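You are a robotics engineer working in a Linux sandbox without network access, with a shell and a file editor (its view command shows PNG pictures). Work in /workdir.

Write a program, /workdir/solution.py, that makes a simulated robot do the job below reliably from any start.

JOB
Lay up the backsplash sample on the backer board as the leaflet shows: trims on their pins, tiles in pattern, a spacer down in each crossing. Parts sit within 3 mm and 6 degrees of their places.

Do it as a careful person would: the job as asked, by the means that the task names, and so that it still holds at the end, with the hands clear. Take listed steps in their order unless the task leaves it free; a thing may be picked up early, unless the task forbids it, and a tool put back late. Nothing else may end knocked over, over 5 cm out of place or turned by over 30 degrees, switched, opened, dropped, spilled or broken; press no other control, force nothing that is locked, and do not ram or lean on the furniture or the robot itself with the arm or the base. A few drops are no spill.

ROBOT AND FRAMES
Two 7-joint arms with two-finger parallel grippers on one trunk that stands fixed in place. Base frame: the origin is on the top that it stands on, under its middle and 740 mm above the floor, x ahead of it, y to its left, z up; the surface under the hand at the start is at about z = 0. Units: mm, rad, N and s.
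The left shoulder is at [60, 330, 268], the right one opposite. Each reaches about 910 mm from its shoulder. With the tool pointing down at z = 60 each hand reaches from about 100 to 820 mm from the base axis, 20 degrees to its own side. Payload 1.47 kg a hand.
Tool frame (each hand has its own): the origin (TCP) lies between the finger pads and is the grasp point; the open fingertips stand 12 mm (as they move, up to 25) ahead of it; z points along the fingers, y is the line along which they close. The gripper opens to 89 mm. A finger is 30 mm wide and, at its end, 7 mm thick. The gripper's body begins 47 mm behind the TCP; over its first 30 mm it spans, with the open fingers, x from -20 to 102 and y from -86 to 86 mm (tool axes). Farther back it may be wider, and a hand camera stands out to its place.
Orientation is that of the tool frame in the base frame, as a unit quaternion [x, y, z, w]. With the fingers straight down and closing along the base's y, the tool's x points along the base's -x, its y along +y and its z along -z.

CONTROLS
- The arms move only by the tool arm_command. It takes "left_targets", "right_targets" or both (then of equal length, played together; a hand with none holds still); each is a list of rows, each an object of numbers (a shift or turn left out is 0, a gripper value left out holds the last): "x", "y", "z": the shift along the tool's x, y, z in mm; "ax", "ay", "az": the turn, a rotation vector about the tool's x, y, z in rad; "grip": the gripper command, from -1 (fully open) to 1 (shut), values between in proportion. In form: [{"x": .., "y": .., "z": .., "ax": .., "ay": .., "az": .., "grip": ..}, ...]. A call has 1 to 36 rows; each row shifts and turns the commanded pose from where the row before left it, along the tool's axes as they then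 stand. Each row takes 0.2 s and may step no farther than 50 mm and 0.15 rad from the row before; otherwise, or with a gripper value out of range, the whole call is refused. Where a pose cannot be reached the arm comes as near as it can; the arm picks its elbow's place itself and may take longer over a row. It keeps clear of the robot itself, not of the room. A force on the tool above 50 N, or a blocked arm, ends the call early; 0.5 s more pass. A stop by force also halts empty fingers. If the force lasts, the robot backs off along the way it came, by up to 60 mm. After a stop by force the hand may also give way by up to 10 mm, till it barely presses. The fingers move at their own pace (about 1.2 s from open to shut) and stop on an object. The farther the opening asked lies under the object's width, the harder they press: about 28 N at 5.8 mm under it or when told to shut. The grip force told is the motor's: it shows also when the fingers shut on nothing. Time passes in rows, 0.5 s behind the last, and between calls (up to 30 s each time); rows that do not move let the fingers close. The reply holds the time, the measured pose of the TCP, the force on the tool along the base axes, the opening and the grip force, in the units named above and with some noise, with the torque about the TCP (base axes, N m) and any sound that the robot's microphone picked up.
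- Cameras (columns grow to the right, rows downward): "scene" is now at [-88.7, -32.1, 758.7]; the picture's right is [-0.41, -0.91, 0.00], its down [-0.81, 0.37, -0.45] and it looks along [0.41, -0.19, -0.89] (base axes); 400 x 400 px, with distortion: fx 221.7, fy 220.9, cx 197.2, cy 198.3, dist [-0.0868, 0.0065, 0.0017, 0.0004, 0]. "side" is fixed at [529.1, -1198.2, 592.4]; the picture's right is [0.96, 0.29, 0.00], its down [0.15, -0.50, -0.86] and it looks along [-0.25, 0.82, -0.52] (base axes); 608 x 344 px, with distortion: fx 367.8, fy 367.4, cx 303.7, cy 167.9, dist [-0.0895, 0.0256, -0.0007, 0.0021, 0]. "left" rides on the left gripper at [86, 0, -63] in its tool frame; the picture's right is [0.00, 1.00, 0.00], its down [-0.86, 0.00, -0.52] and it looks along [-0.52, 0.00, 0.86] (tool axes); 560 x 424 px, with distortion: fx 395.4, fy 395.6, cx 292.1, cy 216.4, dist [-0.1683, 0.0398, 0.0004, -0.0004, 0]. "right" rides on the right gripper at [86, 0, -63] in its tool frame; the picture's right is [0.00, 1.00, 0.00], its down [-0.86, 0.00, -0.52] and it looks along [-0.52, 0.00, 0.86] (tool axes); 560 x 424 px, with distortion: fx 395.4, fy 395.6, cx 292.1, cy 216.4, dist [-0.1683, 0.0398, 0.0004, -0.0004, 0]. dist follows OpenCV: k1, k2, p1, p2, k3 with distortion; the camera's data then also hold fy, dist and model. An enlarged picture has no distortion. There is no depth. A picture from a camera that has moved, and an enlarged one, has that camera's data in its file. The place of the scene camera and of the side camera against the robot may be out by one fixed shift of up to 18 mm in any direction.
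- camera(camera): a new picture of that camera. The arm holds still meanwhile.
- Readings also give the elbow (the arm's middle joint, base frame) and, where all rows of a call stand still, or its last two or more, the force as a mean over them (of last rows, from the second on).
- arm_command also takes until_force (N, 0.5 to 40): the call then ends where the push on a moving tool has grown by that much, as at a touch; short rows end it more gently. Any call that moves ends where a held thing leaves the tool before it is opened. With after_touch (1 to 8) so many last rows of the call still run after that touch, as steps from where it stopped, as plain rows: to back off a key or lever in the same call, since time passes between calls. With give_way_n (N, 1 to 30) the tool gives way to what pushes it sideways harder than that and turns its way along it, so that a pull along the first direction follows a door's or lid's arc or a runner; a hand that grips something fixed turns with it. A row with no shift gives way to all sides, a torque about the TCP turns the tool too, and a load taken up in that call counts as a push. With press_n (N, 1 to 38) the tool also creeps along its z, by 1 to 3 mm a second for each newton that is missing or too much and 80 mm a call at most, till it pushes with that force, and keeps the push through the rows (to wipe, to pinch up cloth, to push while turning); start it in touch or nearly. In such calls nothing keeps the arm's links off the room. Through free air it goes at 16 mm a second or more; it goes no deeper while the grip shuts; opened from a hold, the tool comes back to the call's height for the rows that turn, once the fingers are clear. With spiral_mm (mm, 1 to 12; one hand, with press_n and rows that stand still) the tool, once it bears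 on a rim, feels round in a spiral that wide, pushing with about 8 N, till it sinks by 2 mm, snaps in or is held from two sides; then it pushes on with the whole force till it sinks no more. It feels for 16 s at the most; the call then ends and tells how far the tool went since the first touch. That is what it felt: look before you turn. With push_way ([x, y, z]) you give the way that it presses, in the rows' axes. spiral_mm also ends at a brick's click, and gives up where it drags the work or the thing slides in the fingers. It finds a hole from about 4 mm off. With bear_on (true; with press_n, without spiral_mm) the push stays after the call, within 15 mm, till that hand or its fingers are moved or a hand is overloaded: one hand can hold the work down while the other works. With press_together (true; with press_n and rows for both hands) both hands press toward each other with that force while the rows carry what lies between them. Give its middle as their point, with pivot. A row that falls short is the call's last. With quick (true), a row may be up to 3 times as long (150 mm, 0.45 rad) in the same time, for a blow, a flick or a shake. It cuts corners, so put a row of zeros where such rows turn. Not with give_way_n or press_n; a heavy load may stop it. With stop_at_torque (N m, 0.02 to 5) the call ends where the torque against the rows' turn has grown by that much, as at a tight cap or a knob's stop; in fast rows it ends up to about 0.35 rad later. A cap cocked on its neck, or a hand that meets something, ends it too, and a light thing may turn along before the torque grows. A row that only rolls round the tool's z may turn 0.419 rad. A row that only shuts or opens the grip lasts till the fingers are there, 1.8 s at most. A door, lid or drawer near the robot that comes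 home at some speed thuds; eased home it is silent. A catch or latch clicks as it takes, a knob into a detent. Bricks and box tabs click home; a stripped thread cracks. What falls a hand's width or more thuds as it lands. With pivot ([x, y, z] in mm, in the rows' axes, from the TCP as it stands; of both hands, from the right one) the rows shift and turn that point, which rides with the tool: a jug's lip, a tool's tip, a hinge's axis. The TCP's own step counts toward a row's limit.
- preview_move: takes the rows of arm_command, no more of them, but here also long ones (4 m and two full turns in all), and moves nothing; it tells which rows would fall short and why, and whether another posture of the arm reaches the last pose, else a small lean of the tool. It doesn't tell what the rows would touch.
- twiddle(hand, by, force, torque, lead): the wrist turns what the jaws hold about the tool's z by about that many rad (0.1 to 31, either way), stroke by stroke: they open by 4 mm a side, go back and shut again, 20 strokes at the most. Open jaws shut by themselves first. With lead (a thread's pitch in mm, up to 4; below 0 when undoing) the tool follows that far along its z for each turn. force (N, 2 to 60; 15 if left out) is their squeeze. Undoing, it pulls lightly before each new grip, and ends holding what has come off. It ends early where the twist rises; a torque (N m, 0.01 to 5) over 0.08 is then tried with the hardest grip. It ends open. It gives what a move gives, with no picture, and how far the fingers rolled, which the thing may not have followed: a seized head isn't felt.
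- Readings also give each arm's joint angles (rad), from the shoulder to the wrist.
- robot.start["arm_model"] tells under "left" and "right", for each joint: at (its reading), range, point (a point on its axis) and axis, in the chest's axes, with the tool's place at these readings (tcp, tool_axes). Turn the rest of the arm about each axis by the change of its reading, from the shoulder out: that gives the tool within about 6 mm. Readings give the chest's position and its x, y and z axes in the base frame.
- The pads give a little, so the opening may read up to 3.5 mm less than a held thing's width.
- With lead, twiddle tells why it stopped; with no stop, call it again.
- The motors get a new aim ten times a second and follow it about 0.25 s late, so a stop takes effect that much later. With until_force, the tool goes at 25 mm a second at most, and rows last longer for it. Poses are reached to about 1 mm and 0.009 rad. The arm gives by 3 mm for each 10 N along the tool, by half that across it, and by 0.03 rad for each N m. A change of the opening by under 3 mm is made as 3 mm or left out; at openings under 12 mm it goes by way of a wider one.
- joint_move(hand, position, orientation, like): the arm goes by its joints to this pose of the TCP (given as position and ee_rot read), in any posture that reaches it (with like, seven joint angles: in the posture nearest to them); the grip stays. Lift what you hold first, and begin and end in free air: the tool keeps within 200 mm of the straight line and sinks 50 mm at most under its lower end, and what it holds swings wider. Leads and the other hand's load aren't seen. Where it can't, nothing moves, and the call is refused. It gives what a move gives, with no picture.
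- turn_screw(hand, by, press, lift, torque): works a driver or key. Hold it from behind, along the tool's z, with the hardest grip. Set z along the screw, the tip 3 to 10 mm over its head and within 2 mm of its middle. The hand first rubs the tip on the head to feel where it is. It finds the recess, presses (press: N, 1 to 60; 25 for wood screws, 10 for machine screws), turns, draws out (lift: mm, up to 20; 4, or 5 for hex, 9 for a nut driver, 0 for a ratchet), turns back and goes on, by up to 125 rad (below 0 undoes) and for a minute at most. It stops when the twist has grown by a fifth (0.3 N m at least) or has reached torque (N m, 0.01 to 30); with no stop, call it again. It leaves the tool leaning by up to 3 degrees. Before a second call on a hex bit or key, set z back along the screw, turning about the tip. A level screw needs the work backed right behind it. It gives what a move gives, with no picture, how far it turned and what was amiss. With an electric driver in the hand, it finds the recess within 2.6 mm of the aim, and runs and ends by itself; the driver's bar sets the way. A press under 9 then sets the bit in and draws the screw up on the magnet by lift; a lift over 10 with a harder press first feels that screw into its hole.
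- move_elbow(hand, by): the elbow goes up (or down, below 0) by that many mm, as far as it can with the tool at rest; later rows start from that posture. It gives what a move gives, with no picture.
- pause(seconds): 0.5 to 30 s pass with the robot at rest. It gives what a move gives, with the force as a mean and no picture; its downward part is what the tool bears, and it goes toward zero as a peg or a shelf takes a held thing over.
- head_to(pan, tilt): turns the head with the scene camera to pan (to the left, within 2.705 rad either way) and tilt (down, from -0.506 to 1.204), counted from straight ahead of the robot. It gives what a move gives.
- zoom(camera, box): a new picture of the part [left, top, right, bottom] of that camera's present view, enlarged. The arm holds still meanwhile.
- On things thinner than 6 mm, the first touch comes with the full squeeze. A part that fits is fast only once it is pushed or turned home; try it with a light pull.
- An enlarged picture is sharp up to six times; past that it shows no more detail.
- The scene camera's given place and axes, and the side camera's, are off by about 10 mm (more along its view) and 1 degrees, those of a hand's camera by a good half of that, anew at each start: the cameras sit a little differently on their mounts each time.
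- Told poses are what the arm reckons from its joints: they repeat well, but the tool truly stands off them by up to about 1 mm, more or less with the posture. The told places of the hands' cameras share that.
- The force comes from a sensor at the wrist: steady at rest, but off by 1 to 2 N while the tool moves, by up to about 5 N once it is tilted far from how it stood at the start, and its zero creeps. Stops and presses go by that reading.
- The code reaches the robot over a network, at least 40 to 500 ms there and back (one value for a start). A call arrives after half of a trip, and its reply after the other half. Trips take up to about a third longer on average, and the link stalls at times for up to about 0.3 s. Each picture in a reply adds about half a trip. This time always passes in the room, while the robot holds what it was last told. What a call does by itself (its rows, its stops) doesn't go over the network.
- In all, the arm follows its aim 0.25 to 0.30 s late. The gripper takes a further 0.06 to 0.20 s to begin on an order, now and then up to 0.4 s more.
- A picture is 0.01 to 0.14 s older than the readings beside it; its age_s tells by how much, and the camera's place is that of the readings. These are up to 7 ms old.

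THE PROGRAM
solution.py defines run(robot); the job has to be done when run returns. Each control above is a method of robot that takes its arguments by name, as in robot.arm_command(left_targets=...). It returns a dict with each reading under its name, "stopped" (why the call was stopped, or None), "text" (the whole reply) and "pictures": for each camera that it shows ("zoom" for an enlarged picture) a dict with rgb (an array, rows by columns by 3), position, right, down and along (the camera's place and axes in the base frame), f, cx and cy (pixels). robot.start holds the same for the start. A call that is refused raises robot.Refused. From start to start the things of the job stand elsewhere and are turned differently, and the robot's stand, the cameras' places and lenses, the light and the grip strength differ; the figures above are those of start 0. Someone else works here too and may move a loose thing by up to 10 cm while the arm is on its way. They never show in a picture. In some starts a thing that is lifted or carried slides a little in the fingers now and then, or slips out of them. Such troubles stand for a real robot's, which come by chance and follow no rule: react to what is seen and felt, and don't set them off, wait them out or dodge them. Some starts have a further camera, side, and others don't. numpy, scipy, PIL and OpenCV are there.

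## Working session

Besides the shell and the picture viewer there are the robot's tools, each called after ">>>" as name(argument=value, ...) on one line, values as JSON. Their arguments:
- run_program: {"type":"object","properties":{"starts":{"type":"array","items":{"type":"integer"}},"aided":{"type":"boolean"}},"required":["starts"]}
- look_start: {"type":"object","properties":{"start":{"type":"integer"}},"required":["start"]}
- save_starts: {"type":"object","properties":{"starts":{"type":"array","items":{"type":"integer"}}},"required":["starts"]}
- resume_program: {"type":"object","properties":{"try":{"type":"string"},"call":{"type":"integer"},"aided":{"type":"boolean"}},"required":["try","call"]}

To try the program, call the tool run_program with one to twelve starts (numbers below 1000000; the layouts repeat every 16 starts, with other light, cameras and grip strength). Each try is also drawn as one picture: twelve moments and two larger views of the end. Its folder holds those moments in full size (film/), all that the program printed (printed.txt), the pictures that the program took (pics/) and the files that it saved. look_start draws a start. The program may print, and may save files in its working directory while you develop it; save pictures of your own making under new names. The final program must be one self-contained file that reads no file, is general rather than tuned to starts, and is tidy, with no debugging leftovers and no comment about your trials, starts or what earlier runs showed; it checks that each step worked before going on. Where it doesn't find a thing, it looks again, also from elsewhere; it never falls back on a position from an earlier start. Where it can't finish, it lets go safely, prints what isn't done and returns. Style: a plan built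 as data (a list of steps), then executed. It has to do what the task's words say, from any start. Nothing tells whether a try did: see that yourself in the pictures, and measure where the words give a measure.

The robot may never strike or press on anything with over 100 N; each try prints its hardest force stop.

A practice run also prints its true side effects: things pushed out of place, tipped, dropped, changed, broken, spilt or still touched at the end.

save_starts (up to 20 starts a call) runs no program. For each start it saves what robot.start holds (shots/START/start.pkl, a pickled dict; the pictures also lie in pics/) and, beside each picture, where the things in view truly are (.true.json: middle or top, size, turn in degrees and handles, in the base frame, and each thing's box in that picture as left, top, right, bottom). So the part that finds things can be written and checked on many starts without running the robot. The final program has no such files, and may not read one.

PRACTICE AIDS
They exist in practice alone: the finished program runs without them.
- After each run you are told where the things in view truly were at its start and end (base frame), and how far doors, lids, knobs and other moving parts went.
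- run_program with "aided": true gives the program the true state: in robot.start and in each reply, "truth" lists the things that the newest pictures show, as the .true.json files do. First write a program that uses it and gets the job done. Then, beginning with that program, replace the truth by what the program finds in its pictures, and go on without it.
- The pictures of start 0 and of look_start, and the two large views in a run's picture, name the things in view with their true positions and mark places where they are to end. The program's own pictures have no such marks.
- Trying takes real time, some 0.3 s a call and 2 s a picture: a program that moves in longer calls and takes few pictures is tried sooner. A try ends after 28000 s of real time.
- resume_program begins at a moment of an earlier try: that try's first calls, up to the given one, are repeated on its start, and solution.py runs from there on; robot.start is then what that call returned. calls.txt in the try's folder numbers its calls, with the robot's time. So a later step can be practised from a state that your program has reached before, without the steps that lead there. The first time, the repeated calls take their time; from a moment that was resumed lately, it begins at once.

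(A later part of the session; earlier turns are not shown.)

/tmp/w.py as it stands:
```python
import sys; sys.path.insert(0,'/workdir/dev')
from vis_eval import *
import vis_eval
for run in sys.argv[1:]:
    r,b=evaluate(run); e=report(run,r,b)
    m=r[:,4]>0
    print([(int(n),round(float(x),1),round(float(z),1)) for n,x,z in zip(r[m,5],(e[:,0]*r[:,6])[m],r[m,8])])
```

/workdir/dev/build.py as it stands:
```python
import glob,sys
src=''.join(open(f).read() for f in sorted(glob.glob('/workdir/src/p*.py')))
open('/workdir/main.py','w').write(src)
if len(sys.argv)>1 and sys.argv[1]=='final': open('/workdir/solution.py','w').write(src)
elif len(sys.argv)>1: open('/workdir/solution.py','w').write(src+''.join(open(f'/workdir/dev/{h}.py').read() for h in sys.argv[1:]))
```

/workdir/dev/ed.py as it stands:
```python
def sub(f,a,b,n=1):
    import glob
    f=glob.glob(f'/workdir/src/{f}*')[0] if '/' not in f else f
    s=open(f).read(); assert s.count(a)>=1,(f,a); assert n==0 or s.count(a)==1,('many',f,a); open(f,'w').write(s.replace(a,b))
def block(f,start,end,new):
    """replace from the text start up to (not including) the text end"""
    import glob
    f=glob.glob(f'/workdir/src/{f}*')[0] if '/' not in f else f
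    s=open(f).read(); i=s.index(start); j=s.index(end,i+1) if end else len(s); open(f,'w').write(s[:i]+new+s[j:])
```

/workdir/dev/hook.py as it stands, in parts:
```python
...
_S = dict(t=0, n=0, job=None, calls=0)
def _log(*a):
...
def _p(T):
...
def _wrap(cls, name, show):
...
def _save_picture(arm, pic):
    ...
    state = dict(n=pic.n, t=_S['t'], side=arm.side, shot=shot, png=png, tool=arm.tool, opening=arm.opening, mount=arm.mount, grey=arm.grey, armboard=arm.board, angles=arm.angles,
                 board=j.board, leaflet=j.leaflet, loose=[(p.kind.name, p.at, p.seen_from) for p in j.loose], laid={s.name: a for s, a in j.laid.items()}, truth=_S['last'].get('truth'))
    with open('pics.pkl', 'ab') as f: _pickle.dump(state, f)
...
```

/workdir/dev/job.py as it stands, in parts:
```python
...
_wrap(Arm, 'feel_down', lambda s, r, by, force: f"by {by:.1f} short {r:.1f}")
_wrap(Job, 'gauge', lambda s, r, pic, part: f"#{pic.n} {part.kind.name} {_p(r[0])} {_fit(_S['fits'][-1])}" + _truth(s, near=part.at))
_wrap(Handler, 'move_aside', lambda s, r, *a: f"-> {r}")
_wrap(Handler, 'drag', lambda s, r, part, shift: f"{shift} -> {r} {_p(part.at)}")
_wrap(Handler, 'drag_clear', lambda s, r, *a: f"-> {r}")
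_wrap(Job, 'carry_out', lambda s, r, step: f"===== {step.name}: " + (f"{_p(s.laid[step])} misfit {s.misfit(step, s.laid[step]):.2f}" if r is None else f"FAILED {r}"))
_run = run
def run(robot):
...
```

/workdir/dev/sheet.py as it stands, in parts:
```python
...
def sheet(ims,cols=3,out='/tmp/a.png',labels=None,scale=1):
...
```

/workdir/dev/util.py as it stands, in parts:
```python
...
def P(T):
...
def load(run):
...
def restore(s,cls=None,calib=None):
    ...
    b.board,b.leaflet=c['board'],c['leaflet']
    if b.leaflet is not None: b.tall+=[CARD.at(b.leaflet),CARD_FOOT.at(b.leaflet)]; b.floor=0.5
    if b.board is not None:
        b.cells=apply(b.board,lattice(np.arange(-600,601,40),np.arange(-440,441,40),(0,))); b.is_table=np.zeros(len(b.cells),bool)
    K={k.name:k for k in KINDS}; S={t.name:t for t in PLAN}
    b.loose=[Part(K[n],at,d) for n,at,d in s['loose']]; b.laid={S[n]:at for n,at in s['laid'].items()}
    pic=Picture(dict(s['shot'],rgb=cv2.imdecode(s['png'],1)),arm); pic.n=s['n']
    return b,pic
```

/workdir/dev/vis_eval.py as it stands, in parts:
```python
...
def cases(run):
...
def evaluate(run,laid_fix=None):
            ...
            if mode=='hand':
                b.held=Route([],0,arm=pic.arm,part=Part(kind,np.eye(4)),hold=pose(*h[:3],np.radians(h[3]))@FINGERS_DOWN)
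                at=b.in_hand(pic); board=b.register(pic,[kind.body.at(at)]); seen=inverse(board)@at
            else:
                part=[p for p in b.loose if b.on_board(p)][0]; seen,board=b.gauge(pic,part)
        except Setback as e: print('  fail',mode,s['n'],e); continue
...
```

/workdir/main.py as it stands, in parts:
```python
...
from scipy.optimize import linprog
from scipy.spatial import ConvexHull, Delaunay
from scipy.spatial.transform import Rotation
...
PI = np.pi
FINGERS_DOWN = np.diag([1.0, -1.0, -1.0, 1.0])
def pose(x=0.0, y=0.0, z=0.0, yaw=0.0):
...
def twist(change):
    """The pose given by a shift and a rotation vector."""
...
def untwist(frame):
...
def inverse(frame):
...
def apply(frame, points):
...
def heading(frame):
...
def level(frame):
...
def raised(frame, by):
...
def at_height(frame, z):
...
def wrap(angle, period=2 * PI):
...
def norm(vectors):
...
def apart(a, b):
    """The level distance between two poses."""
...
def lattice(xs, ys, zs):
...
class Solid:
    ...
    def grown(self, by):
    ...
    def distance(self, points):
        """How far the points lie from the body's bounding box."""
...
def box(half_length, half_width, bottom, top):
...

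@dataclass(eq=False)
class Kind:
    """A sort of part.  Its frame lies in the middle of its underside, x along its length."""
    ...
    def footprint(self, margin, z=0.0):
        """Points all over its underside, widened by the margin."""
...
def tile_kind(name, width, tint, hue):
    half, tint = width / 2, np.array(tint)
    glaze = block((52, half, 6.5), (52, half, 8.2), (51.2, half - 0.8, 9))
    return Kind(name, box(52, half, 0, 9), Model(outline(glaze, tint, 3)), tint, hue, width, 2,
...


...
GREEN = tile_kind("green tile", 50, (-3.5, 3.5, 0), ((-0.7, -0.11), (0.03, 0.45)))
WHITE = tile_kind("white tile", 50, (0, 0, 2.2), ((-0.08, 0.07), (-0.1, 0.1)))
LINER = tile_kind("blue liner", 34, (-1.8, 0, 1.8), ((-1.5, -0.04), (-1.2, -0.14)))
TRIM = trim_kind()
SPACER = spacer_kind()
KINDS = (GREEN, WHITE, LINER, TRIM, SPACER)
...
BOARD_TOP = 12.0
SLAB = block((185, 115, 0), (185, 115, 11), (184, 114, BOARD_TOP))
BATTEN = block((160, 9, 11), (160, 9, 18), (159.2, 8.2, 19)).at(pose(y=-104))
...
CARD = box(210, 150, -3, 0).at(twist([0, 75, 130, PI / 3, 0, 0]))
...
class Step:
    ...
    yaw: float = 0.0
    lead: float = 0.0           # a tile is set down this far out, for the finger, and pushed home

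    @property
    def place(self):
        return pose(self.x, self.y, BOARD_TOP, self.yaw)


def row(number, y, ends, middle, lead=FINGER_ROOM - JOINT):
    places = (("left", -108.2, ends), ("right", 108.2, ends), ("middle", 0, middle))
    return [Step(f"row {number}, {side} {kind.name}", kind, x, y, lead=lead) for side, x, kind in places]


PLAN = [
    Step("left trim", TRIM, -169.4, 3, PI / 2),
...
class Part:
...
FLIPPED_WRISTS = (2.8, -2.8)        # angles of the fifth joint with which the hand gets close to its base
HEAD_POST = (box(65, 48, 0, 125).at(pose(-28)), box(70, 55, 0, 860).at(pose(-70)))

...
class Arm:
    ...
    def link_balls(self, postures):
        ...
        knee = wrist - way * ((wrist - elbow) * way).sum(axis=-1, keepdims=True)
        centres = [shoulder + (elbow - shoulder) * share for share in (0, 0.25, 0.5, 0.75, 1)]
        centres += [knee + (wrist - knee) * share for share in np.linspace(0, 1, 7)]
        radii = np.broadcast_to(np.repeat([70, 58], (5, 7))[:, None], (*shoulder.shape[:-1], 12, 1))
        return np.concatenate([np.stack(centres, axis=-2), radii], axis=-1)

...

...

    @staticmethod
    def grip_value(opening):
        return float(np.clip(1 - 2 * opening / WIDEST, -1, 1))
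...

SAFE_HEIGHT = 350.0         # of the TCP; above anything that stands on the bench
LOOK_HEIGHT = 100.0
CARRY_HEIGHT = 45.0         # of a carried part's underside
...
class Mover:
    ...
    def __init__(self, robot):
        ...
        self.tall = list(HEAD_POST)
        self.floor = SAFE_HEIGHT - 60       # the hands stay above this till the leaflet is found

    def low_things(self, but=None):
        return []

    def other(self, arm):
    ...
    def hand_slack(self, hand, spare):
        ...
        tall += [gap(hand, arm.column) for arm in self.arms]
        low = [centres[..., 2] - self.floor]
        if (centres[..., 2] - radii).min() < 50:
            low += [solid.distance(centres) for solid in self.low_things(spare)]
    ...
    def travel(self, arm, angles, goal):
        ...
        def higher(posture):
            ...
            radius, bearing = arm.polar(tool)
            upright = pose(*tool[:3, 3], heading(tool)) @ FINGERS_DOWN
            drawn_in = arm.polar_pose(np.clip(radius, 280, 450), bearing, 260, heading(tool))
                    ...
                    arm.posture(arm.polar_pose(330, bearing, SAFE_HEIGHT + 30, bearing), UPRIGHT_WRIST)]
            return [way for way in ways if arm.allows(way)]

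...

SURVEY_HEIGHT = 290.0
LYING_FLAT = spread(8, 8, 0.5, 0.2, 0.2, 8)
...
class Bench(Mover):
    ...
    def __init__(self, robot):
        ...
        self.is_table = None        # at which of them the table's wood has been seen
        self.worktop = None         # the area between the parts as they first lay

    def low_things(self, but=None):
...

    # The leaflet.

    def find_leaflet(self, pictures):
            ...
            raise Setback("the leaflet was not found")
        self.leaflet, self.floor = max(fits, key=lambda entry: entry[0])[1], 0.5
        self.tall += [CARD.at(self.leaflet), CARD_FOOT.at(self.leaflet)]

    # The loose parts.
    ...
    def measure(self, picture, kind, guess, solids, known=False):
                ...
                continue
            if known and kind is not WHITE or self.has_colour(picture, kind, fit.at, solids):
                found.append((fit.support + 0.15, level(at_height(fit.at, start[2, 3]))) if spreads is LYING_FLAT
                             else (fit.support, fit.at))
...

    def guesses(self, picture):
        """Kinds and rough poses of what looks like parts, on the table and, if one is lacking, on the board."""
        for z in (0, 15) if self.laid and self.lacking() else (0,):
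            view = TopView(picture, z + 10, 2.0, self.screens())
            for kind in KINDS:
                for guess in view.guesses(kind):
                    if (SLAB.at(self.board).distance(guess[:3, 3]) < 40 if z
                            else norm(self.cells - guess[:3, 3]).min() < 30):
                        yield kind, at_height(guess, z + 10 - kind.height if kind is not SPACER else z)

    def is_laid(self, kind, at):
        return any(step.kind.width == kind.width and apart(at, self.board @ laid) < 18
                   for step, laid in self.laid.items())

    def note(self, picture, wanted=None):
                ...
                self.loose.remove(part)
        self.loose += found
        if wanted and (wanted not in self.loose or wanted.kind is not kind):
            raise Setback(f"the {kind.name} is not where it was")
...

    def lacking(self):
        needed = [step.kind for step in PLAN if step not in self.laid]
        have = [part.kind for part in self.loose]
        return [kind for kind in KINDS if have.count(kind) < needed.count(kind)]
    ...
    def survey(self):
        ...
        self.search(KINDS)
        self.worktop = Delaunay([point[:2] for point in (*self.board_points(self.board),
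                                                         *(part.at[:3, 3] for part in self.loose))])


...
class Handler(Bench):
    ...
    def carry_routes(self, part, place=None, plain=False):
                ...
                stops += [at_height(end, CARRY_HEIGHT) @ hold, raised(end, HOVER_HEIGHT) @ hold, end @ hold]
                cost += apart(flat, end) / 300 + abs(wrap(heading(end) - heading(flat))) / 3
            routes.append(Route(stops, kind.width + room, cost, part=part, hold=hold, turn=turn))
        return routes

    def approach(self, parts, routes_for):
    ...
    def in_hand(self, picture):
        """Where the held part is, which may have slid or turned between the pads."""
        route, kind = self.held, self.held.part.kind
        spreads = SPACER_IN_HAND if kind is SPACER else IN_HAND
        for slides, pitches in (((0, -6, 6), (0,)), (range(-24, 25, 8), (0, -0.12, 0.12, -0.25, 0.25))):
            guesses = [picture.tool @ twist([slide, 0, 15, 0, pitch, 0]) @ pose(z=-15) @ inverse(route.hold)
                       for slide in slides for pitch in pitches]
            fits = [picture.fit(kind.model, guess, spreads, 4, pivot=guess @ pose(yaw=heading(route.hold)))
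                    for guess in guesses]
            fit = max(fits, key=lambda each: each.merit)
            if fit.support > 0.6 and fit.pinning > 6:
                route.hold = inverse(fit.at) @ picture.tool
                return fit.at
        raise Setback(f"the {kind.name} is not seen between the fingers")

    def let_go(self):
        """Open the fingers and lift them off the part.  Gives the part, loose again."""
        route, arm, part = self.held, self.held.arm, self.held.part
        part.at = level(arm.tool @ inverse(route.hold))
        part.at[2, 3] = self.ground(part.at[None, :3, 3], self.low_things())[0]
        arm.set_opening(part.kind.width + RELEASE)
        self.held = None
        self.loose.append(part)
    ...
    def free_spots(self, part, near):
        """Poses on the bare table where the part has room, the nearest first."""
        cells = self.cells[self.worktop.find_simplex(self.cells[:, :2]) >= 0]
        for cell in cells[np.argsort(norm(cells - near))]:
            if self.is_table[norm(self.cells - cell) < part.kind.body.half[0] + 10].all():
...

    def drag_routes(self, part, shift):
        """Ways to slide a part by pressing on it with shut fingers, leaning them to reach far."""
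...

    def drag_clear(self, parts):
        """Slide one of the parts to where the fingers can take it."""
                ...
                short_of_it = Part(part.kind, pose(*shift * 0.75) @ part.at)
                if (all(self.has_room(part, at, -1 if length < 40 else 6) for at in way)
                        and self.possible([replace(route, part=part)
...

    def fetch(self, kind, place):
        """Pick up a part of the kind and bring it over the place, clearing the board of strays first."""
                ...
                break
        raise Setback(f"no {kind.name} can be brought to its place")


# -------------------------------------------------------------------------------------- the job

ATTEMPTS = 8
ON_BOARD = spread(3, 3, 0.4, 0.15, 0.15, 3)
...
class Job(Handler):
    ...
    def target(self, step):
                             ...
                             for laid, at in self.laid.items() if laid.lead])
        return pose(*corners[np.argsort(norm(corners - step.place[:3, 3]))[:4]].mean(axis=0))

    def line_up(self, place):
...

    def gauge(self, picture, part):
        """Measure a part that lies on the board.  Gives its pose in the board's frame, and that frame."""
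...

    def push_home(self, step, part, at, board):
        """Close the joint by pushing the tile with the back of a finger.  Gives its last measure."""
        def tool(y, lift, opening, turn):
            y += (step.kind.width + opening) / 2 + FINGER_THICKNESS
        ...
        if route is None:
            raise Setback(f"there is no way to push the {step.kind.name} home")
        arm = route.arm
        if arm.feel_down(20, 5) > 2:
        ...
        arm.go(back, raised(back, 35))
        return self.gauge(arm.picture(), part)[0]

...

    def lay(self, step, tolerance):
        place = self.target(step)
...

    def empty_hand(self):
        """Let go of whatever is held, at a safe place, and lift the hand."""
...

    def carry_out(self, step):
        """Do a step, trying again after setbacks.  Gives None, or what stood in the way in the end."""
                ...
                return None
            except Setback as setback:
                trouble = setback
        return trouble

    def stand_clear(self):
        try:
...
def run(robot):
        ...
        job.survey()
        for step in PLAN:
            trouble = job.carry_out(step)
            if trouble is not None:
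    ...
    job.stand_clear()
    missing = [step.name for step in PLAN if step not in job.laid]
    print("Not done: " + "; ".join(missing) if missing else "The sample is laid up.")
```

```bash
cd /workdir && cp -r src /tmp/src_010 && python3 - <<'E'
import sys; sys.path.insert(0,'dev')
from ed import *
# --- things
sub('p2','''    glaze = block((52, half, 6.5), (52, half, 8.2), (51.2, half - 0.8, 9))''',
 '''    glaze = block((51.8, half - 0.2, 6.5), (51.8, half - 0.2, 8.2), (51, half - 1, 9))''')
# --- arm
sub('p4','HEAD_POST = (box(65, 48, 0, 125).at(pose(-28)), box(70, 55, 0, 860).at(pose(-70)))',
 'HEAD_POST = (box(56, 38, 0, 125).at(pose(-30)), box(62, 35, 0, 860).at(pose(-70)))')
block('p4','        centres = [shoulder + (elbow','        return np.concatenate([np.stack(centres','''        housing = 38 * frames[..., 1, :3, :3] @ self.axes[1]
        centres = [shoulder + (elbow - shoulder) * share for share in (0.5, 0.75, 1)]
        centres += [shoulder + (elbow - shoulder) * share + side * housing for share in (0, 0.25) for side in (-1, 1)]
        centres += [knee + (wrist - knee) * share for share in np.linspace(0, 1, 7)]
        radii = np.broadcast_to(np.repeat([70, 58], 7)[:, None], (*shoulder.shape[:-1], 14, 1))
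''')
# --- mover
sub('p5','''SAFE_HEIGHT = 350.0         # of the TCP; above anything that stands on the bench
''','''TALLEST = 290.0             # nothing on the bench stands higher
SAFE_HEIGHT = 350.0         # of the TCP
''')
sub('p5','''        self.floor = SAFE_HEIGHT - 60       # the hands stay above this till the leaflet is found

    def low_things(self, but=None):
        return []
''','''        self.worktop = None         # the area known to hold nothing but the board and the parts

    def low_things(self, but=None):
        return []

    def add_to_worktop(self, points):
        known = [] if self.worktop is None else self.worktop.points[self.worktop.vertices]
        self.worktop = ConvexHull([*known, *points[:, :2]])

    def off_worktop(self, points):
        """How far the points lie outside the worktop; below zero inside it."""
        if self.worktop is None:
            return np.full(points.shape[:-1], np.inf)
        return (points[..., :2] @ self.worktop.equations[:, :2].T + self.worktop.equations[:, 2]).max(axis=-1)
''')
sub('p5','''        low = [centres[..., 2] - self.floor]
''','''        low = [centres[..., 2] - np.clip(2.2 * (self.off_worktop(centres) - 60), 0.5, TALLEST)]
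''')
block('p5','            upright = pose(*tool[:3, 3], heading(tool))','            return [way for way in ways','''            lifts = ((radius, max(tool[2, 3], 210)), (min(radius, 610), 300), (np.clip(radius, 280, 450), 260),
                     (np.clip(radius, 280, 530), SAFE_HEIGHT + 20))
            goals = [arm.polar_pose(r, bearing, z, heading(tool)) for r, z in lifts]
            ways = [arm.solve(each, posture, still=(4,)) for each in goals]
            ways += [arm.posture(each, UPRIGHT_WRIST)
                     for each in (goals[-1], arm.polar_pose(330, bearing, SAFE_HEIGHT + 30, bearing))]
''')
# --- bench
sub('p6','SURVEY_HEIGHT = 290.0','SURVEY_HEIGHT = 315.0')
sub('p6','''        self.worktop = None         # the area between the parts as they first lay
''','')
sub('p6','''        self.leaflet, self.floor = max(fits, key=lambda entry: entry[0])[1], 0.5
        self.tall += [CARD.at(self.leaflet), CARD_FOOT.at(self.leaflet)]
''','''        self.leaflet = max(fits, key=lambda entry: entry[0])[1]
        self.tall += [CARD.at(self.leaflet), CARD_FOOT.at(self.leaflet)]
        self.add_to_worktop(self.board_points(self.board))
''')
sub('p6','''        self.worktop = Delaunay([point[:2] for point in (*self.board_points(self.board),
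                                                         *(part.at[:3, 3] for part in self.loose))])
''','')
sub('p1','from scipy.spatial import ConvexHull, Delaunay','from scipy.spatial import ConvexHull')
sub('p6','''            if known and kind is not WHITE or self.has_colour(picture, kind, fit.at, solids):
''','''            underside = apply(fit.at, kind.footprint(-3))
            if (self.ground(underside, self.board_solids(self.board)) > underside[:, 2] + 4).any():
                continue
            if known and kind is not WHITE or self.has_colour(picture, kind, fit.at, solids):
''')
block('p6','    def guesses(self, picture):','    def is_laid','''    def guesses(self, picture):
        """Kinds and rough poses of what looks like parts: on the table, and of lacking kinds on the board."""
        for z, kinds in ((0, KINDS), (15, self.lacking() if self.laid else ())):
            view = kinds and TopView(picture, z + 10, 2.0, self.screens())
            for kind in kinds:
                for guess in view.guesses(kind):
                    place = guess[:3, 3]
                    from_board = SLAB.at(self.board).distance(place)
                    wanted = from_board < 40 if z else from_board > 0 and norm(self.cells - place).min() < 30
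                    if wanted and norm(place - picture.eye) < 1.7 * picture.eye[2]:
                        yield kind, at_height(guess, z + 10 - kind.height if kind is not SPACER else z)

''')
sub('p6','''        self.loose += found
''','''        for part in found:
            if not self.on_board(part) or part.kind in self.lacking():
                self.loose.append(part)
                self.add_to_worktop(apply(part.at, part.kind.footprint(0)))
''')
sub('p6','''    # The leaflet.
''','''    def refind_board(self):
        """Follow the board to where it has been moved."""
        before = self.board
        self.find_board()
        for height, reach in ((SAFE_HEIGHT, 16), (160, 6)):
            self.add_to_worktop(self.board_points(self.board))
            picture = self.look_at(self.board_points(self.board), height)
            fit = picture and self.fit_board(picture, self.board, spread(8, 8, 1, 0.2, 0.2, 3), reach)
            if not fit or fit.support < 0.4:
                self.board = before
                raise Setback("the board was not found again")
            self.board = at_height(level(fit.at), 0)
        for arm in self.arms:
            arm.board = self.board @ inverse(before) @ arm.board

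    # The leaflet.
''')
# --- handler
sub('p7','''                cost += apart(flat, end) / 300 + abs(wrap(heading(end) - heading(flat))) / 3
''','''                cost += apart(flat, end) / 300 + abs(wrap(heading(end) - heading(flat))) / 3
                if kind.probes is not None and (end @ hold)[:2, 0] @ (end - self.board)[:2, 3] > 50:
                    cost += 2.5         # from outside, the camera would see the trim in front of the tile's end
''')
block('p7','        route, kind = self.held, self.held.part.kind\n        spreads','    def let_go','''        route, kind = self.held, self.held.part.kind
        free = SPACER_IN_HAND if kind is SPACER else IN_HAND

        def fit_at(slide, pitch, spreads):
            guess = picture.tool @ twist([slide, 0, 15, 0, pitch, 0]) @ pose(z=-15) @ inverse(route.hold)
            return picture.fit(kind.model, guess, spreads, 4, pivot=guess @ pose(yaw=heading(route.hold)))

        for slides, pitches in (((0, -6, 6), (0,)), (range(-24, 25, 8), (0, -0.12, 0.12, -0.25, 0.25))):
            expected = picture.tool @ inverse(route.hold)
            fit = max((fit_at(slide, pitch, free) for slide in slides for pitch in pitches),
                      key=lambda each: each.merit - apart(each.at, expected))
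            if fit.support > 0.6 and fit.pinning > 6:
                change = untwist(inverse(picture.tool) @ fit.at @ route.hold)
                if abs(change[2]) < 3 and abs(change[4]) < 0.035:       # too little to be told from its width
                    fit = fit_at(change[0], 0, free * (1, 1, 0.01, 0.01, 0.001, 1))
                route.hold = inverse(fit.at) @ picture.tool
                return fit.at
        raise Setback(f"the {kind.name} is not seen between the fingers")

''')
sub('p7','''        cells = self.cells[self.worktop.find_simplex(self.cells[:, :2]) >= 0]
''','''        cells = self.cells[self.off_worktop(self.cells) < -35]
''')
block('p7','    def drag_routes','    def drag_clear','''    def drag_routes(self, part, shift, along=0.0):
        """Ways to slide a part by pressing on it with shut fingers, leaning them to reach far."""
        routes, top = [], apply(part.at, (along, 0, part.kind.height + 3))
        for arm in self.arms:
            yaws = heading(part.at) + np.arange(4) * PI / 2
            for lean, yaw in (*((0, yaw) for yaw in yaws), *((lean, arm.polar(part.at)[1]) for lean in (0.35, 0.6))):
                touch = (pose(*top, yaw) @ FINGERS_DOWN @ twist([0, 0, 0, 0, lean, 0])
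                         @ pose(10 * (lean > 0), 0, -fingertip(0)))
                stops = [raised(touch, 60 if norm(shift) > 14 else 30), touch, pose(*shift) @ touch]
                routes.append(Route(stops, 0, 8 * lean + self.variety * self.chance.random(), arm, part))
        return routes

    @staticmethod
    def drag(route):
        """Slide the route's part from its second stop to its third."""
        arm, (above, start, end) = route.arm, route.stops
        shift = end @ inverse(start)
        arm.go(raised(start, 4))
        arm.feel_down(12, 3)
        arm.follow([shift @ arm.aim], step=5, press_n=4, push_way=(-arm.aim[2, :3]).tolist())
        route.part.at = shift @ route.part.at
        arm.aim = arm.tool
        arm.follow([at_height(arm.aim, above[2, 3])])
        arm.aim = arm.tool

''')
block('p7','                if (all(self.has_room(part, at, -1','    def fetch','''                if not (all(self.has_room(part, at, -1 if length < 40 else 6) for at in way)
                        and self.possible([replace(route, part=part)
                                           for route in self.carry_routes(short_of_it, plain=True)])):
                    continue
                route = self.approach([part], lambda each, shift=shift: self.drag_routes(each, shift))
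                if route is not None:
                    self.drag(route)
                    self.note(route.arm.picture(), part)
                    return True
        return False

''')
sub('p7','''                break
        raise Setback(f"no {kind.name} can be brought to its place")
''','''                break
        self.loose = [part for part in self.loose if part not in parts]      # they have to be looked for afresh
        raise Setback(f"no {kind.name} can be brought to its place")
''')
# --- job
block('p8','ATTEMPTS = 8','PECKS','''ATTEMPTS = 10
ON_BOARD = spread(3, 3, 0.02, 0.01, 0.01, 3)
ALLOWED = 2.4               # the misfit at which a part no longer counts as laid
''')
sub('p8','''        return pose(*corners[np.argsort(norm(corners - step.place[:3, 3]))[:4]].mean(axis=0))
''','''        nearest = np.sort(corners[np.argsort(norm(corners - step.place[:3, 3]))[:4]], axis=0)
        return pose(*nearest[1:3].mean(axis=0))         # the middle of what the four tiles leave open
''')
block('p8','    def gauge(self','    def push_home','''    def fit_on_board(self, picture, kind, at, board, but=None):
        """Fit a part near a pose in the board's frame, minding what stands in front of it."""
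        solids = [BATTEN.at(board), *(step.kind.body.at(board @ laid) for step, laid in self.laid.items() if step is not but),
                  *(part.solid for part in self.loose if apart(part.at, board @ at) > 10)]
        solids = [solid.grown(1.5) for solid in solids] + self.screens()
        return picture.fit(kind.model, board @ at_height(at, BOARD_TOP), ON_BOARD, 4, solids)

    def gauge(self, picture, part, pinning=0):
        """Measure a part that lies on the board.  Gives its pose in the board's frame, and that frame."""
        board = self.register(picture)
        fit = self.fit_on_board(picture, part.kind, inverse(self.board) @ part.at, board)
        if fit.support < 0.55 or fit.pinning < pinning:
            raise Setback(f"the {part.kind.name} does not lie where it was put")
        at = at_height(level(inverse(board) @ fit.at), BOARD_TOP)
        part.at = self.board @ at
        return at, level(board)

    def close_view(self, step):
        """A picture from straight over a tile's inner end, where its height does not distort the measure."""
        routes = []
        for end in (-np.sign(step.x),) if step.x else (-1, 1):
            for yaw, back, cost in ((PI * (end < 0), 78, 0), (PI / 2, 45, 2), (-PI / 2, 45, 2)):
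                tool = self.board @ pose(step.x + 52 * end, step.y, 78, yaw) @ pose(-back) @ FINGERS_DOWN
                routes.append(Route([tool], self.active.opening, cost + self.variety * self.chance.random()))
        route = self.enter(routes)
        if route is None:
            raise Setback(f"there is no view of the {step.name}")
        return route.arm.picture()

''')
block('p8','''        """Close the joint by pushing''','        def tool(y','''        """Close the joint by pushing the tile with the back of a finger, where there is room for that."""
''')
sub('p8','''            raise Setback(f"there is no way to push the {step.kind.name} home")
''','''            return
''')
block('p8','''        return self.gauge(arm.picture(), part)[0]''','    @staticmethod\n    def misfit','''
    def true_up(self, step, part):
        """Slide a tile under a fingertip till it measures right.  Gives its last measure."""
        for tolerance in (1.0, 1.1, 1.3, 1.6, 2.0, np.inf):
            at, _ = self.gauge(self.close_view(step), part, pinning=5)
            if self.misfit(step, at) < tolerance:
                return at
            askew = abs(wrap(heading(at))) > 0.02
            points = lattice((-36, 36) if askew else (0,), (0,), (0,))
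            errors = apply(step.place, points) - apply(at, points)
            worst = norm(errors).argmax()
            route = self.enter(self.drag_routes(part, self.board[:2, :2] @ errors[worst, :2], points[worst, 0]))
            if route is None:
                return at
            self.drag(route)

''')
block('p8','    def lay(self','    def empty_hand','''    def lay(self, step):
        place = self.target(step)
        self.fetch(step.kind, self.board @ place)
        self.seat(step, place)
        part = self.let_go()
        part.at = self.board @ place
        at, board = self.gauge(self.active.picture(), part)
        if step.lead and self.misfit(step, pose(y=-step.lead) @ at) < 5:
            self.push_home(step, part, at, board)
            at = self.true_up(step, part)
        if self.misfit(step, at) > ALLOWED:
            raise Setback(f"the {step.name} is off its place")
        self.loose.remove(part)
        self.laid[step] = at

    def doubtful_steps(self):
        """The steps whose parts seem to have shifted, from pictures of the whole board."""
        self.viewpoints, seen = [], {}
        for picture in self.sweep(apply(self.board, [at[:3, 3] for at in self.laid.values()]), 170, most=4):
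            board = self.register(picture)
            self.note(picture)
            for step, at in self.laid.items():
                fit = self.fit_on_board(picture, step.kind, at, board, but=step)
                if fit.match.in_view > (seen[step][0] if step in seen else 30):
                    shifted = self.misfit(step, inverse(board) @ fit.at) > max(1.8, self.misfit(step, at) + 0.7)
                    seen[step] = fit.match.in_view, shifted or fit.support < 0.4
        return [step for step in PLAN if step in seen and seen[step][1]]

    def look_over(self):
        """Check what is laid.  A tile that has shifted is slid back; what cannot be set right is loose again."""
        try:
            steps = self.doubtful_steps()
        except Setback:
            self.refind_board()
            steps = self.doubtful_steps()
        for step in steps:
            part = Part(step.kind, self.board @ self.laid.pop(step))
            self.loose.append(part)
            if step.lead:
                at = self.true_up(step, part)
            else:
                picture = self.look_at(apply(part.at, part.kind.footprint(0)), 110)
                at = self.gauge(picture, part)[0] if picture else inverse(self.board) @ part.at
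            if self.misfit(step, at) < ALLOWED:
                self.loose.remove(part)
                self.laid[step] = at

''')
block('p8','    def carry_out','    def stand_clear','''    def recover(self, step):
        """After a setback: free the hand, check the board and find the part for the step again."""
        near = self.active.tool[:3, 3]
        self.empty_hand()
        self.search([step.kind], near)
        if self.laid:
            self.look_over()

    def work(self):
        """Do the first open step of the plan till none is left, trying each again after setbacks."""
        setbacks, troubled = dict.fromkeys(PLAN, 0), False
        while self.open_steps():
            step = self.open_steps()[0]
            self.variety = setbacks[step] // 2 * 2.0
            try:
                if troubled:
                    self.recover(step)
                elif step is self.open_steps()[0]:
                    self.lay(step)
                    if step.then_check:
                        self.look_over()
                troubled = False
            except Setback:
                setbacks[step] += 1
                if setbacks[step] == ATTEMPTS:
                    raise
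                troubled = True

''')
block('p8','        for step in PLAN:\n            trouble','    except Setback as setback:\n        print(f"Stopped','        job.work()\n')
sub('p8','[step.name for step in PLAN if step not in job.laid]','[step.name for step in job.open_steps()]')
sub('p8','                elif step is self.open_steps()[0]:','                else:')
sub('p6','''    def lacking(self):
        needed = [step.kind for step in PLAN if step not in self.laid]
''','''    def open_steps(self):
        return [step for step in PLAN if step not in self.laid]

    def lacking(self):
        needed = [step.kind for step in self.open_steps()]
''')
sub('p2','''pushed home

''','''pushed home
    then_check: bool = False    # whether the whole board is looked over after this step

''')
block('p2','PLAN = [','@dataclass(eq=False)\nclass Part','''def checked(*steps):
    return [*steps[:-1], replace(steps[-1], then_check=True)]


PLAN = [
    Step("left trim", TRIM, -169.4, 3, PI / 2),
    Step("right trim", TRIM, 169.4, 3, PI / 2),
    *checked(*row(1, -69.9, ends=WHITE, middle=GREEN, lead=FINGER_ROOM),
             *row(2, -15.7, ends=GREEN, middle=WHITE),
             *row(3, 30.5, ends=LINER, middle=LINER),
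             *row(4, 76.7, ends=WHITE, middle=GREEN)),
    *checked(*(Step(f"{side} spacer over row {number}", SPACER, x, y)
               for number, y in ((1, -42.8), (2, 11.4), (3, 49.6)) for side, x in (("left", -54), ("right", 54)))),
]


''')
sub('p2','Step(f"row {number}, {side} {kind.name}"','Step(f"{side} {kind.name} of row {number}"')
# --- dev
sub('dev/job.py','lambda s, r, pic, part: f"#{pic.n} {part','lambda s, r, pic, part, **k: f"#{pic.n} {part')
block('dev/job.py',"_wrap(Handler, 'drag',","_wrap(Handler, 'drag_clear'","""_drag = Handler.drag
def _drag2(route):
    _log('drag', route.part.kind.name, (route.stops[2] - route.stops[1])[:2, 3] @ _S['job'].board[:2, :2], _p(route.stops[1])); _drag(route)
Handler.drag = staticmethod(_drag2)
""")
block('dev/job.py',"_wrap(Job, 'carry_out'","_run = run","""_wrap(Job, 'lay', lambda s, r, step: f"===== {step.name}: {_p(s.laid[step])} misfit {s.misfit(step, s.laid[step]):.2f}")
_wrap(Job, 'doubtful_steps', lambda s, r: f"DOUBT {[x.name for x in r]}")
_wrap(Bench, 'refind_board', lambda s, r: f"REFOUND {_p(s.board)}")
""")
sub('dev/hook.py',"truth=_S['last'].get('truth'))","truth=_S['last'].get('truth'), worktop=j.worktop and j.worktop.points)")
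sub('dev/util.py',"; b.floor=0.5","")
sub('dev/util.py',"S={t.name:t for t in PLAN}","S={t.name:t for t in PLAN}\n    S.update({f'row {t.name[-1]}, {t.name[:-9]}':t for t in PLAN})")
sub('dev/util.py',"    pic=Picture(dict(","""    if s.get('worktop') is not None: b.add_to_worktop(s['worktop'])
    elif b.leaflet is not None:
        b.add_to_worktop(b.board_points(b.board))
        for p in b.loose: b.add_to_worktop(apply(p.at,p.kind.footprint(0)))
    b.active=arm
    pic=Picture(dict(""")
sub('dev/vis_eval.py',"part=[p for p in b.loose if b.on_board(p)][0]","part=[p for p in b.loose if b.on_board(p) and p.kind is kind][-1]")
sub('dev/vis_eval.py',"hold=pose(*h[:3],np.radians(h[3]))@FINGERS_DOWN","hold=pose(*h[:3],np.radians(h[3]))@FINGERS_DOWN")
E
python3 dev/build.py && python3 dev/vis_eval.py 010_start0 010_start100
```

```text
010_start0 hand  rms [0.92 0.26] max [1.64 0.68] | cam out n21 +0.73~0.52 | cam in n4 +1.31~0.15 | mid n12 +0.66~0.43
010_start0 gauge rms [0.67 0.31] max [1.13 0.54] | cam out n18 +0.12~0.65 | cam in n4 +0.75~0.39 | mid n9 +0.52~0.30
010_start0 push  rms [0.86 0.4 ] max [2.29 0.89] | cam out n21 -0.74~0.75 | cam in n16 +0.80~0.41 | mid n20 +0.26~0.49
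010_start100 hand  rms [1.22 0.32] max [2.33 0.91] | cam out n11 +1.12~0.68 | cam in n12 +0.68~1.10 | mid n7 +0.83~0.39
010_start100 gauge rms [0.66 0.3 ] max [1.3  0.65] | cam out n10 -0.40~0.26 | cam in n8 +0.54~0.45 | mid n7 +0.33~0.76
010_start100 push  rms [0.93 0.36] max [2.23 0.88] | cam out n11 -1.17~0.60 | cam in n20 +0.68~0.50 | mid n18 +0.29~0.65
```

```bash
cd /workdir && cat > /tmp/e.py <<'E'
import sys; sys.path.insert(0,'/workdir/dev')
from vis_eval import *
from collections import defaultdict
res=defaultdict(list); crops=[]
for run in sys.argv[1:]:
  for mode,s,kind,h in cases(run):
    if mode!='gauge' or kind in (TRIM,SPACER) or s['opening']<20: continue
    b,pic=restore(s); part=[p for p in b.loose if b.on_board(p) and p.kind is kind][-1]
    board=b.register(pic); f=b.fit_on_board(pic,kind,inverse(b.board)@part.at,board)
    m=f.match; e=pic.errors(m,f.at); eye=apply(inverse(f.at),pic.eye)
    for ax,half in ((0,52),(1,kind.width/2)):
        sh=np.zeros(3); sh[ax]=1; d=pic.errors(m,f.at@pose(*sh))-e
        tot=[]
        for sg in (-1,1):
            k=(sg*m.points[:,ax]>half-1.3)&(np.abs(m.points[:,1-ax])<(kind.width/2 if ax==0 else 52)-2)
            if k.sum()>5: tot.append((round(float(np.median(m.points[k,2])),1),np.median(-e[k]/d[k]*sg)))
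        if len(tot)==2: res[kind.name,ax,tuple(sorted(t[0] for t in tot))].append(tot[0][1]+tot[1][1])
    if abs(eye[0])>75 and len(crops)<60:
        c=pic.pixels(apply(f.at,(np.sign(eye[0])*52,kind.width/2-6,6))).astype(int)
        if c.min()>30 and c[0]<520: 
            im=cv2.resize(pic.rgb,None,fx=6,fy=6,interpolation=cv2.INTER_CUBIC)
            for z,col in ((0,(255,255,0)),(6.5,(255,0,0)),(8.2,(0,255,0))):
                for p in pic.pixels(apply(f.at,lattice((np.sign(eye[0])*52,),np.arange(kind.width/2-8,kind.width/2+.1,2),(z,)))): cv2.circle(im,tuple(np.rint((p+.5)*6-.5).astype(int)),2,col,-1)
            crops.append((kind.name,im[(c[1]-28)*6:(c[1]+22)*6,(c[0]-38)*6:(c[0]+38)*6]))
for k in sorted(res): print(k,len(res[k]),'%.2f ~ %.2f'%(np.mean(res[k]),np.std(res[k])))
sel=[]
for n in ('white tile','green tile','blue liner'): sel+=[c for k,c in crops if k==n][::3][:3]
sheet(sel,3,'/tmp/a.png',None,1)
E
python3 /tmp/e.py 010_start0 010_start100 010_start103
```

```text
('blue liner', 0, (6.5, 9.0)) 5 0.08 ~ 0.58
('blue liner', 1, (8.2, 8.2)) 14 -0.09 ~ 0.06
('green tile', 0, (6.5, 9.0)) 14 0.20 ~ 0.39
('green tile', 1, (8.2, 8.2)) 17 -0.10 ~ 0.14
('white tile', 0, (6.5, 9.0)) 15 0.31 ~ 0.65
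('white tile', 1, (8.2, 8.2)) 37 0.10 ~ 0.18
```

View /tmp/a.png

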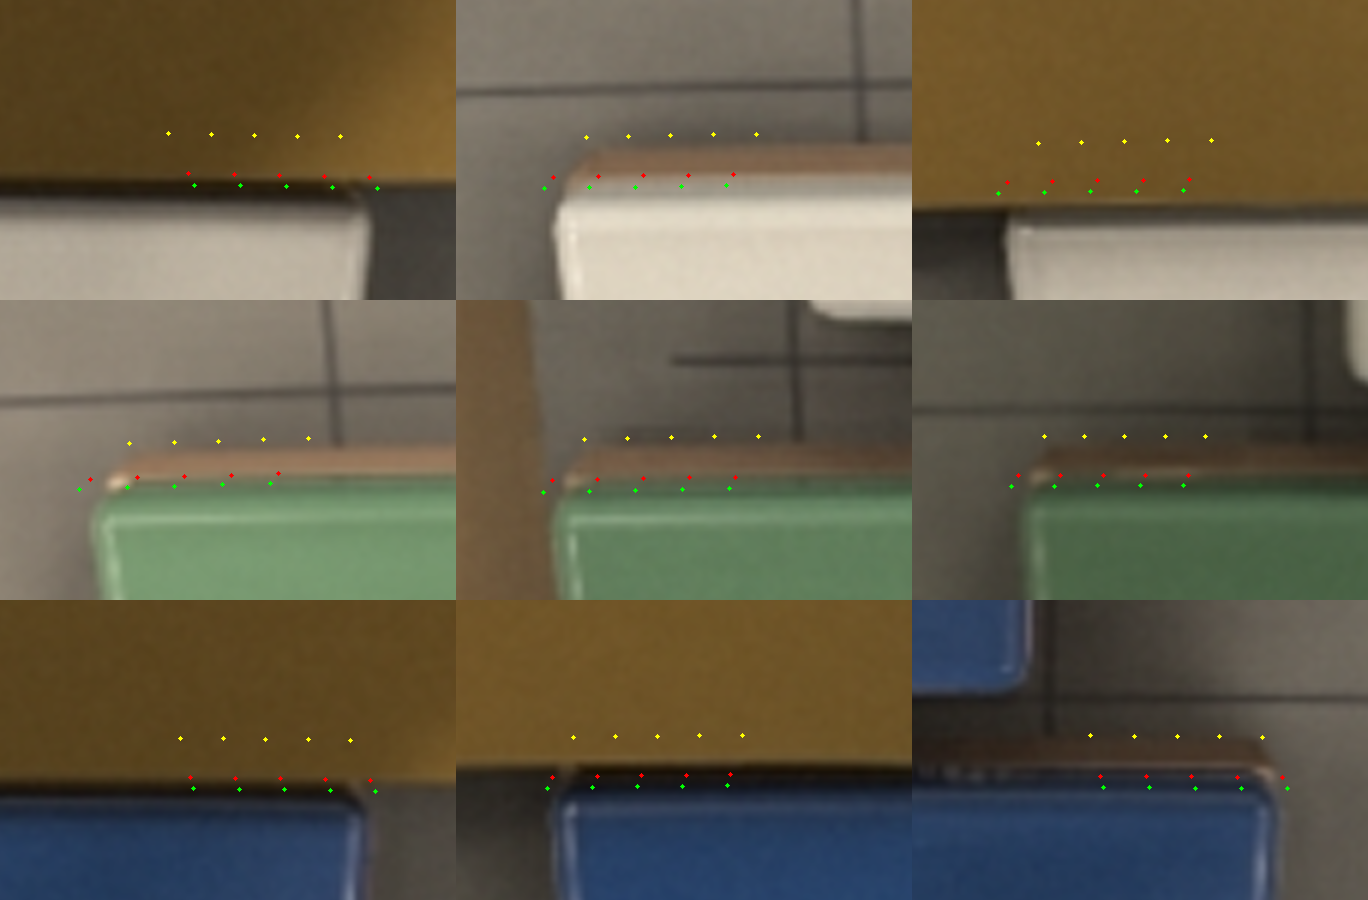

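```bash
cd /workdir && python3 - <<'E'
import sys; sys.path.insert(0,'dev')
from ed import *
sub('p2','block((51.8, half - 0.2, 6.5), (51.8, half - 0.2, 8.2), (51, half - 1, 9))','block((51.9, half - 0.1, 5.3), (51.9, half - 0.1, 7.9), (50.8, half - 1.2, 9))')
E
python3 dev/build.py && python3 dev/vis_eval.py 010_start0 010_start100; python3 /tmp/e.py 010_start0 010_start100 010_start103
cat > dev/plan_test.py <<'E'
import sys; sys.path.insert(0,'/workdir/dev')
from util import *
def fake_swing(self,angles,goal): self.angles=np.array(angles); self.aim=self.tool=goal; self.n=getattr(self,'n',0)+1; return True
def fake_follow(self,stops,**k):
    self.angles=self.solve(stops[-1],self.angles); self.aim=self.tool=stops[-1]; return True
Arm.swing=fake_swing; Arm.follow=fake_follow
for run in sys.argv[1:]:
    S=load(run); S=[s for s in S if not s['laid']]; b,pic=restore(S[-1]); b.note(pic); print([k.name for k in b.lacking()],end=" ")
    for arm in b.arms:
        be=np.sign(arm.base[1])*np.radians(95); arm.rest=arm.angles=arm.posture(arm.polar_pose(400,be,400,be),0.0); arm.aim=arm.tool=arm.tool_at(arm.rest); arm.opening=60
    b.is_table[:]=True; b.active=None
    out=[]
    for step in PLAN:
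        t=time.time()
        place=b.board@b.target(step); parts=[p for p in b.loose if p.kind is step.kind]
        if not parts: continue
        w=next(b.ways([r for p in parts for r in b.carry_routes(p,place)]),None)
        if w is None:
            part=parts[0]; g=b.possible(b.carry_routes(part)); spot=None; k=0
            for k,s in enumerate(itertools.islice(b.free_spots(part,(part.at+place)[:3,3]/2),120*g)):
                if b.possible(b.carry_routes(Part(part.kind,s),place,True)) and b.possible(b.carry_routes(part,s)): spot=s; break
            out.append(f'[{step.kind.name[:5]} {P(part.at)} '+(f'relay k={k}' if spot is not None else 'NOSPOT' if g else 'NOGRASP')+f' {time.time()-t:.0f}s]')
        else:
            r,q=w; part=r.part; arm=r.arm; b.active=arm
            ok=q is None or b.travel(arm,q,r.stops[0])
            qq=arm.track(sum(r.legs[1:],[]),arm.angles if q is None else q)[-1]
            arm.angles=qq; arm.aim=arm.tool=r.stops[-1]; arm.follow([raised(arm.aim,35)]); ok2=b.park(arm)
            if not ok2: arm.angles=arm.rest; arm.aim=arm.tool=arm.tool_at(arm.rest)
            out.append(f"{r.arm.side[0]}{'F' if q is not None and abs(q[4])>1 else ''}{r.cost:.0f}"+('' if ok else '!GO')+('' if ok2 else '!PARK')+(f'({time.time()-t:.0f}s)' if time.time()-t>3 else ''))
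        b.loose.remove(part); b.laid[step]=step.place
    print(run,P(b.board),' '.join(out),flush=True)
E
(python3 dev/plan_test.py 007_start1 007_start2 007_start3 007_start6 008_start100 > /tmp/o1 &  python3 dev/plan_test.py 008_start101 008_start103 008_start104 008_start106 008_start107 > /tmp/o2; wait); cat /tmp/o1 /tmp/o2
```

```text
010_start0 hand  rms [0.59 0.28] max [1.14 0.5 ] | cam out n21 +0.13~0.53 | cam in n4 +0.79~0.28 | mid n12 +0.37~0.41
010_start0 gauge rms [0.6  0.35] max [1.59 0.71] | cam out n18 -0.07~0.62 | cam in n4 +0.54~0.70 | mid n9 +0.16~0.33
010_start0 push  rms [0.84 0.36] max [2.   1.02] | cam out n21 -0.80~0.68 | cam in n16 +0.25~0.40 | mid n20 -0.45~0.67
  fail gauge 125 the white tile does not lie where it was put
010_start100 hand  rms [1.06 0.36] max [3.39 1.05] | cam out n11 +0.50~0.52 | cam in n12 +0.29~1.44 | mid n7 +0.36~0.45
010_start100 gauge rms [0.47 0.36] max [0.89 0.78] | cam out n10 -0.30~0.29 | cam in n8 +0.29~0.23 | mid n7 +0.24~0.58
010_start100 push  rms [0.73 0.38] max [2.   0.77] | cam out n11 -1.02~0.70 | cam in n20 +0.17~0.40 | mid n17 -0.08~0.52
('blue liner', 0, (5.3, 9.0)) 5 0.38 ~ 0.34
('blue liner', 1, (7.9, 7.9)) 14 -0.18 ~ 0.06
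('green tile', 0, (5.3, 9.0)) 15 0.07 ~ 0.15
('green tile', 1, (7.9, 7.9)) 17 -0.07 ~ 0.20
('white tile', 0, (5.3, 9.0)) 14 0.46 ~ 0.46
('white tile', 1, (7.9, 7.9)) 37 0.02 ~ 0.18
[] 008_start101 (422.0,-7.0,0.0 y-178.9) [trim (-1.6,171.3,0.0 y56.3) relay k=0 0s] rF5 r1 l2 r1 r2 r3!GO l1 l2 l1 l1 [white (790.7,84.0,0.0 y170.2) NOGRASP 0s] [white (900.8,-226.6,0.0 y100.5) NOGRASP 0s] [green (817.8,-89.9,0.0 y44.6) NOGRASP 0s] l1 l1 l1 l1 l1 r1
[] 008_start103 (278.9,-384.6,0.0 y-88.6) r3 r2 l3!PARK r1 rF2!PARK r1 r2 r2 r1 r2 r2 r2 rF2 r1 rF1!PARK(4s) r1 r1 r1 r1 [space (187.9,-156.0,0.0 y56.2) relay k=0 1s]
[] 008_start104 (309.9,-277.9,0.0 y-92.2) r2 r2 r1 r3 l1 l1 r2 r1 r2 r1 rF2 r1 r5 r2 r1 r1 r1 r1 r1 r2
[] 008_start106 (316.0,117.7,0.0 y-94.5) r3 [trim (214.5,-348.4,0.0 y178.4) NOSPOT 9s] r1!GO r1 l1 l1 l2 l2 l1 l1 l5 lF2 lF3 l2 l1 l1 l1 l1 l1 [space (570.3,-132.7,0.0 y3.2) NOGRASP 0s]
[] 008_start107 (300.7,-297.6,0.0 y-87.6) r2 r2 l1!GO r2 l1 l1 r2 r2 r1 r1 rF1 r2 [white (610.0,40.1,0.0 y86.4) relay k=0 2s] r2 r1 r1 r1 r1 r1 r1Traceback (most recent call last):
  File "/workdir/dev/plan_test.py", line 8, in <module>
    S=load(run); S=[s for s in S if not s['laid']]; b,pic=restore(S[-1]); b.note(pic); print([k.name for k in b.lacking()],end=" ")
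  File "/workdir/dev/util.py", line 26, in load
    with open(d+'/pics.pkl','rb') as f:
         ~~~~^^^^^^^^^^^^^^^^^^^^
FileNotFoundError: [Errno 2] No such file or directory: '/workdir/runs/007_start1/pics.pkl'
```

```bash
cd /workdir && python3 /tmp/w.py 010_start100 | grep "^\["; python3 /tmp/v2.py 010_start100:146,151,156,180
```

```text
[(37, 0.5, 27.2), (44, -0.4, 26.5), (51, 1.7, 26.0), (55, 0.5, 27.1), (67, 0.5, 27.5), (75, 3.4, 27.8), (76, 1.2, 29.3), (80, 0.0, 27.3), (88, 0.2, 25.4), (96, 0.4, 26.6), (105, 0.3, 27.9), (112, 0.4, 26.6), (116, 0.1, 27.2), (120, 0.2, 26.3), (130, -0.3, 25.6), (137, -0.1, 26.8), (138, 0.3, 30.0), (146, -1.7, 24.9), (147, 0.8, 31.6), (151, -2.0, 25.5), (152, 1.0, 31.9), (156, -1.6, 25.0), (157, 1.1, 32.2), (165, 0.9, 27.3), (172, 0.6, 27.4), (180, 0.9, 27.3), (184, 0.3, 26.8), (188, 0.5, 28.0), (192, 0.8, 27.1), (199, 1.1, 27.5)]
146 hold (0.3,0.6,29.9 y0.4) seen (109.6,39.9,24.9 y179.1) board 239 257 94 [-0.17  0.32  0.2  -0.   -0.06 -0.03]
151 hold (-0.2,-0.5,29.5 y-179.7) seen (109.9,40.0,25.5 y-0.7) board 247 258 102 [-0.18  0.4   0.08  0.   -0.07 -0.03]
156 hold (0.0,-0.6,29.8 y-179.7) seen (109.6,39.9,25.0 y-0.5) board 246 255 104 [-0.1   0.34  0.17 -0.01 -0.07 -0.  ]
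180 hold (-29.6,-0.1,25.5 y-180.0) seen (108.9,86.9,27.3 y179.8) board 136 149 60 [-0.01  0.32  0.43  0.01 -0.2  -0.07]
```

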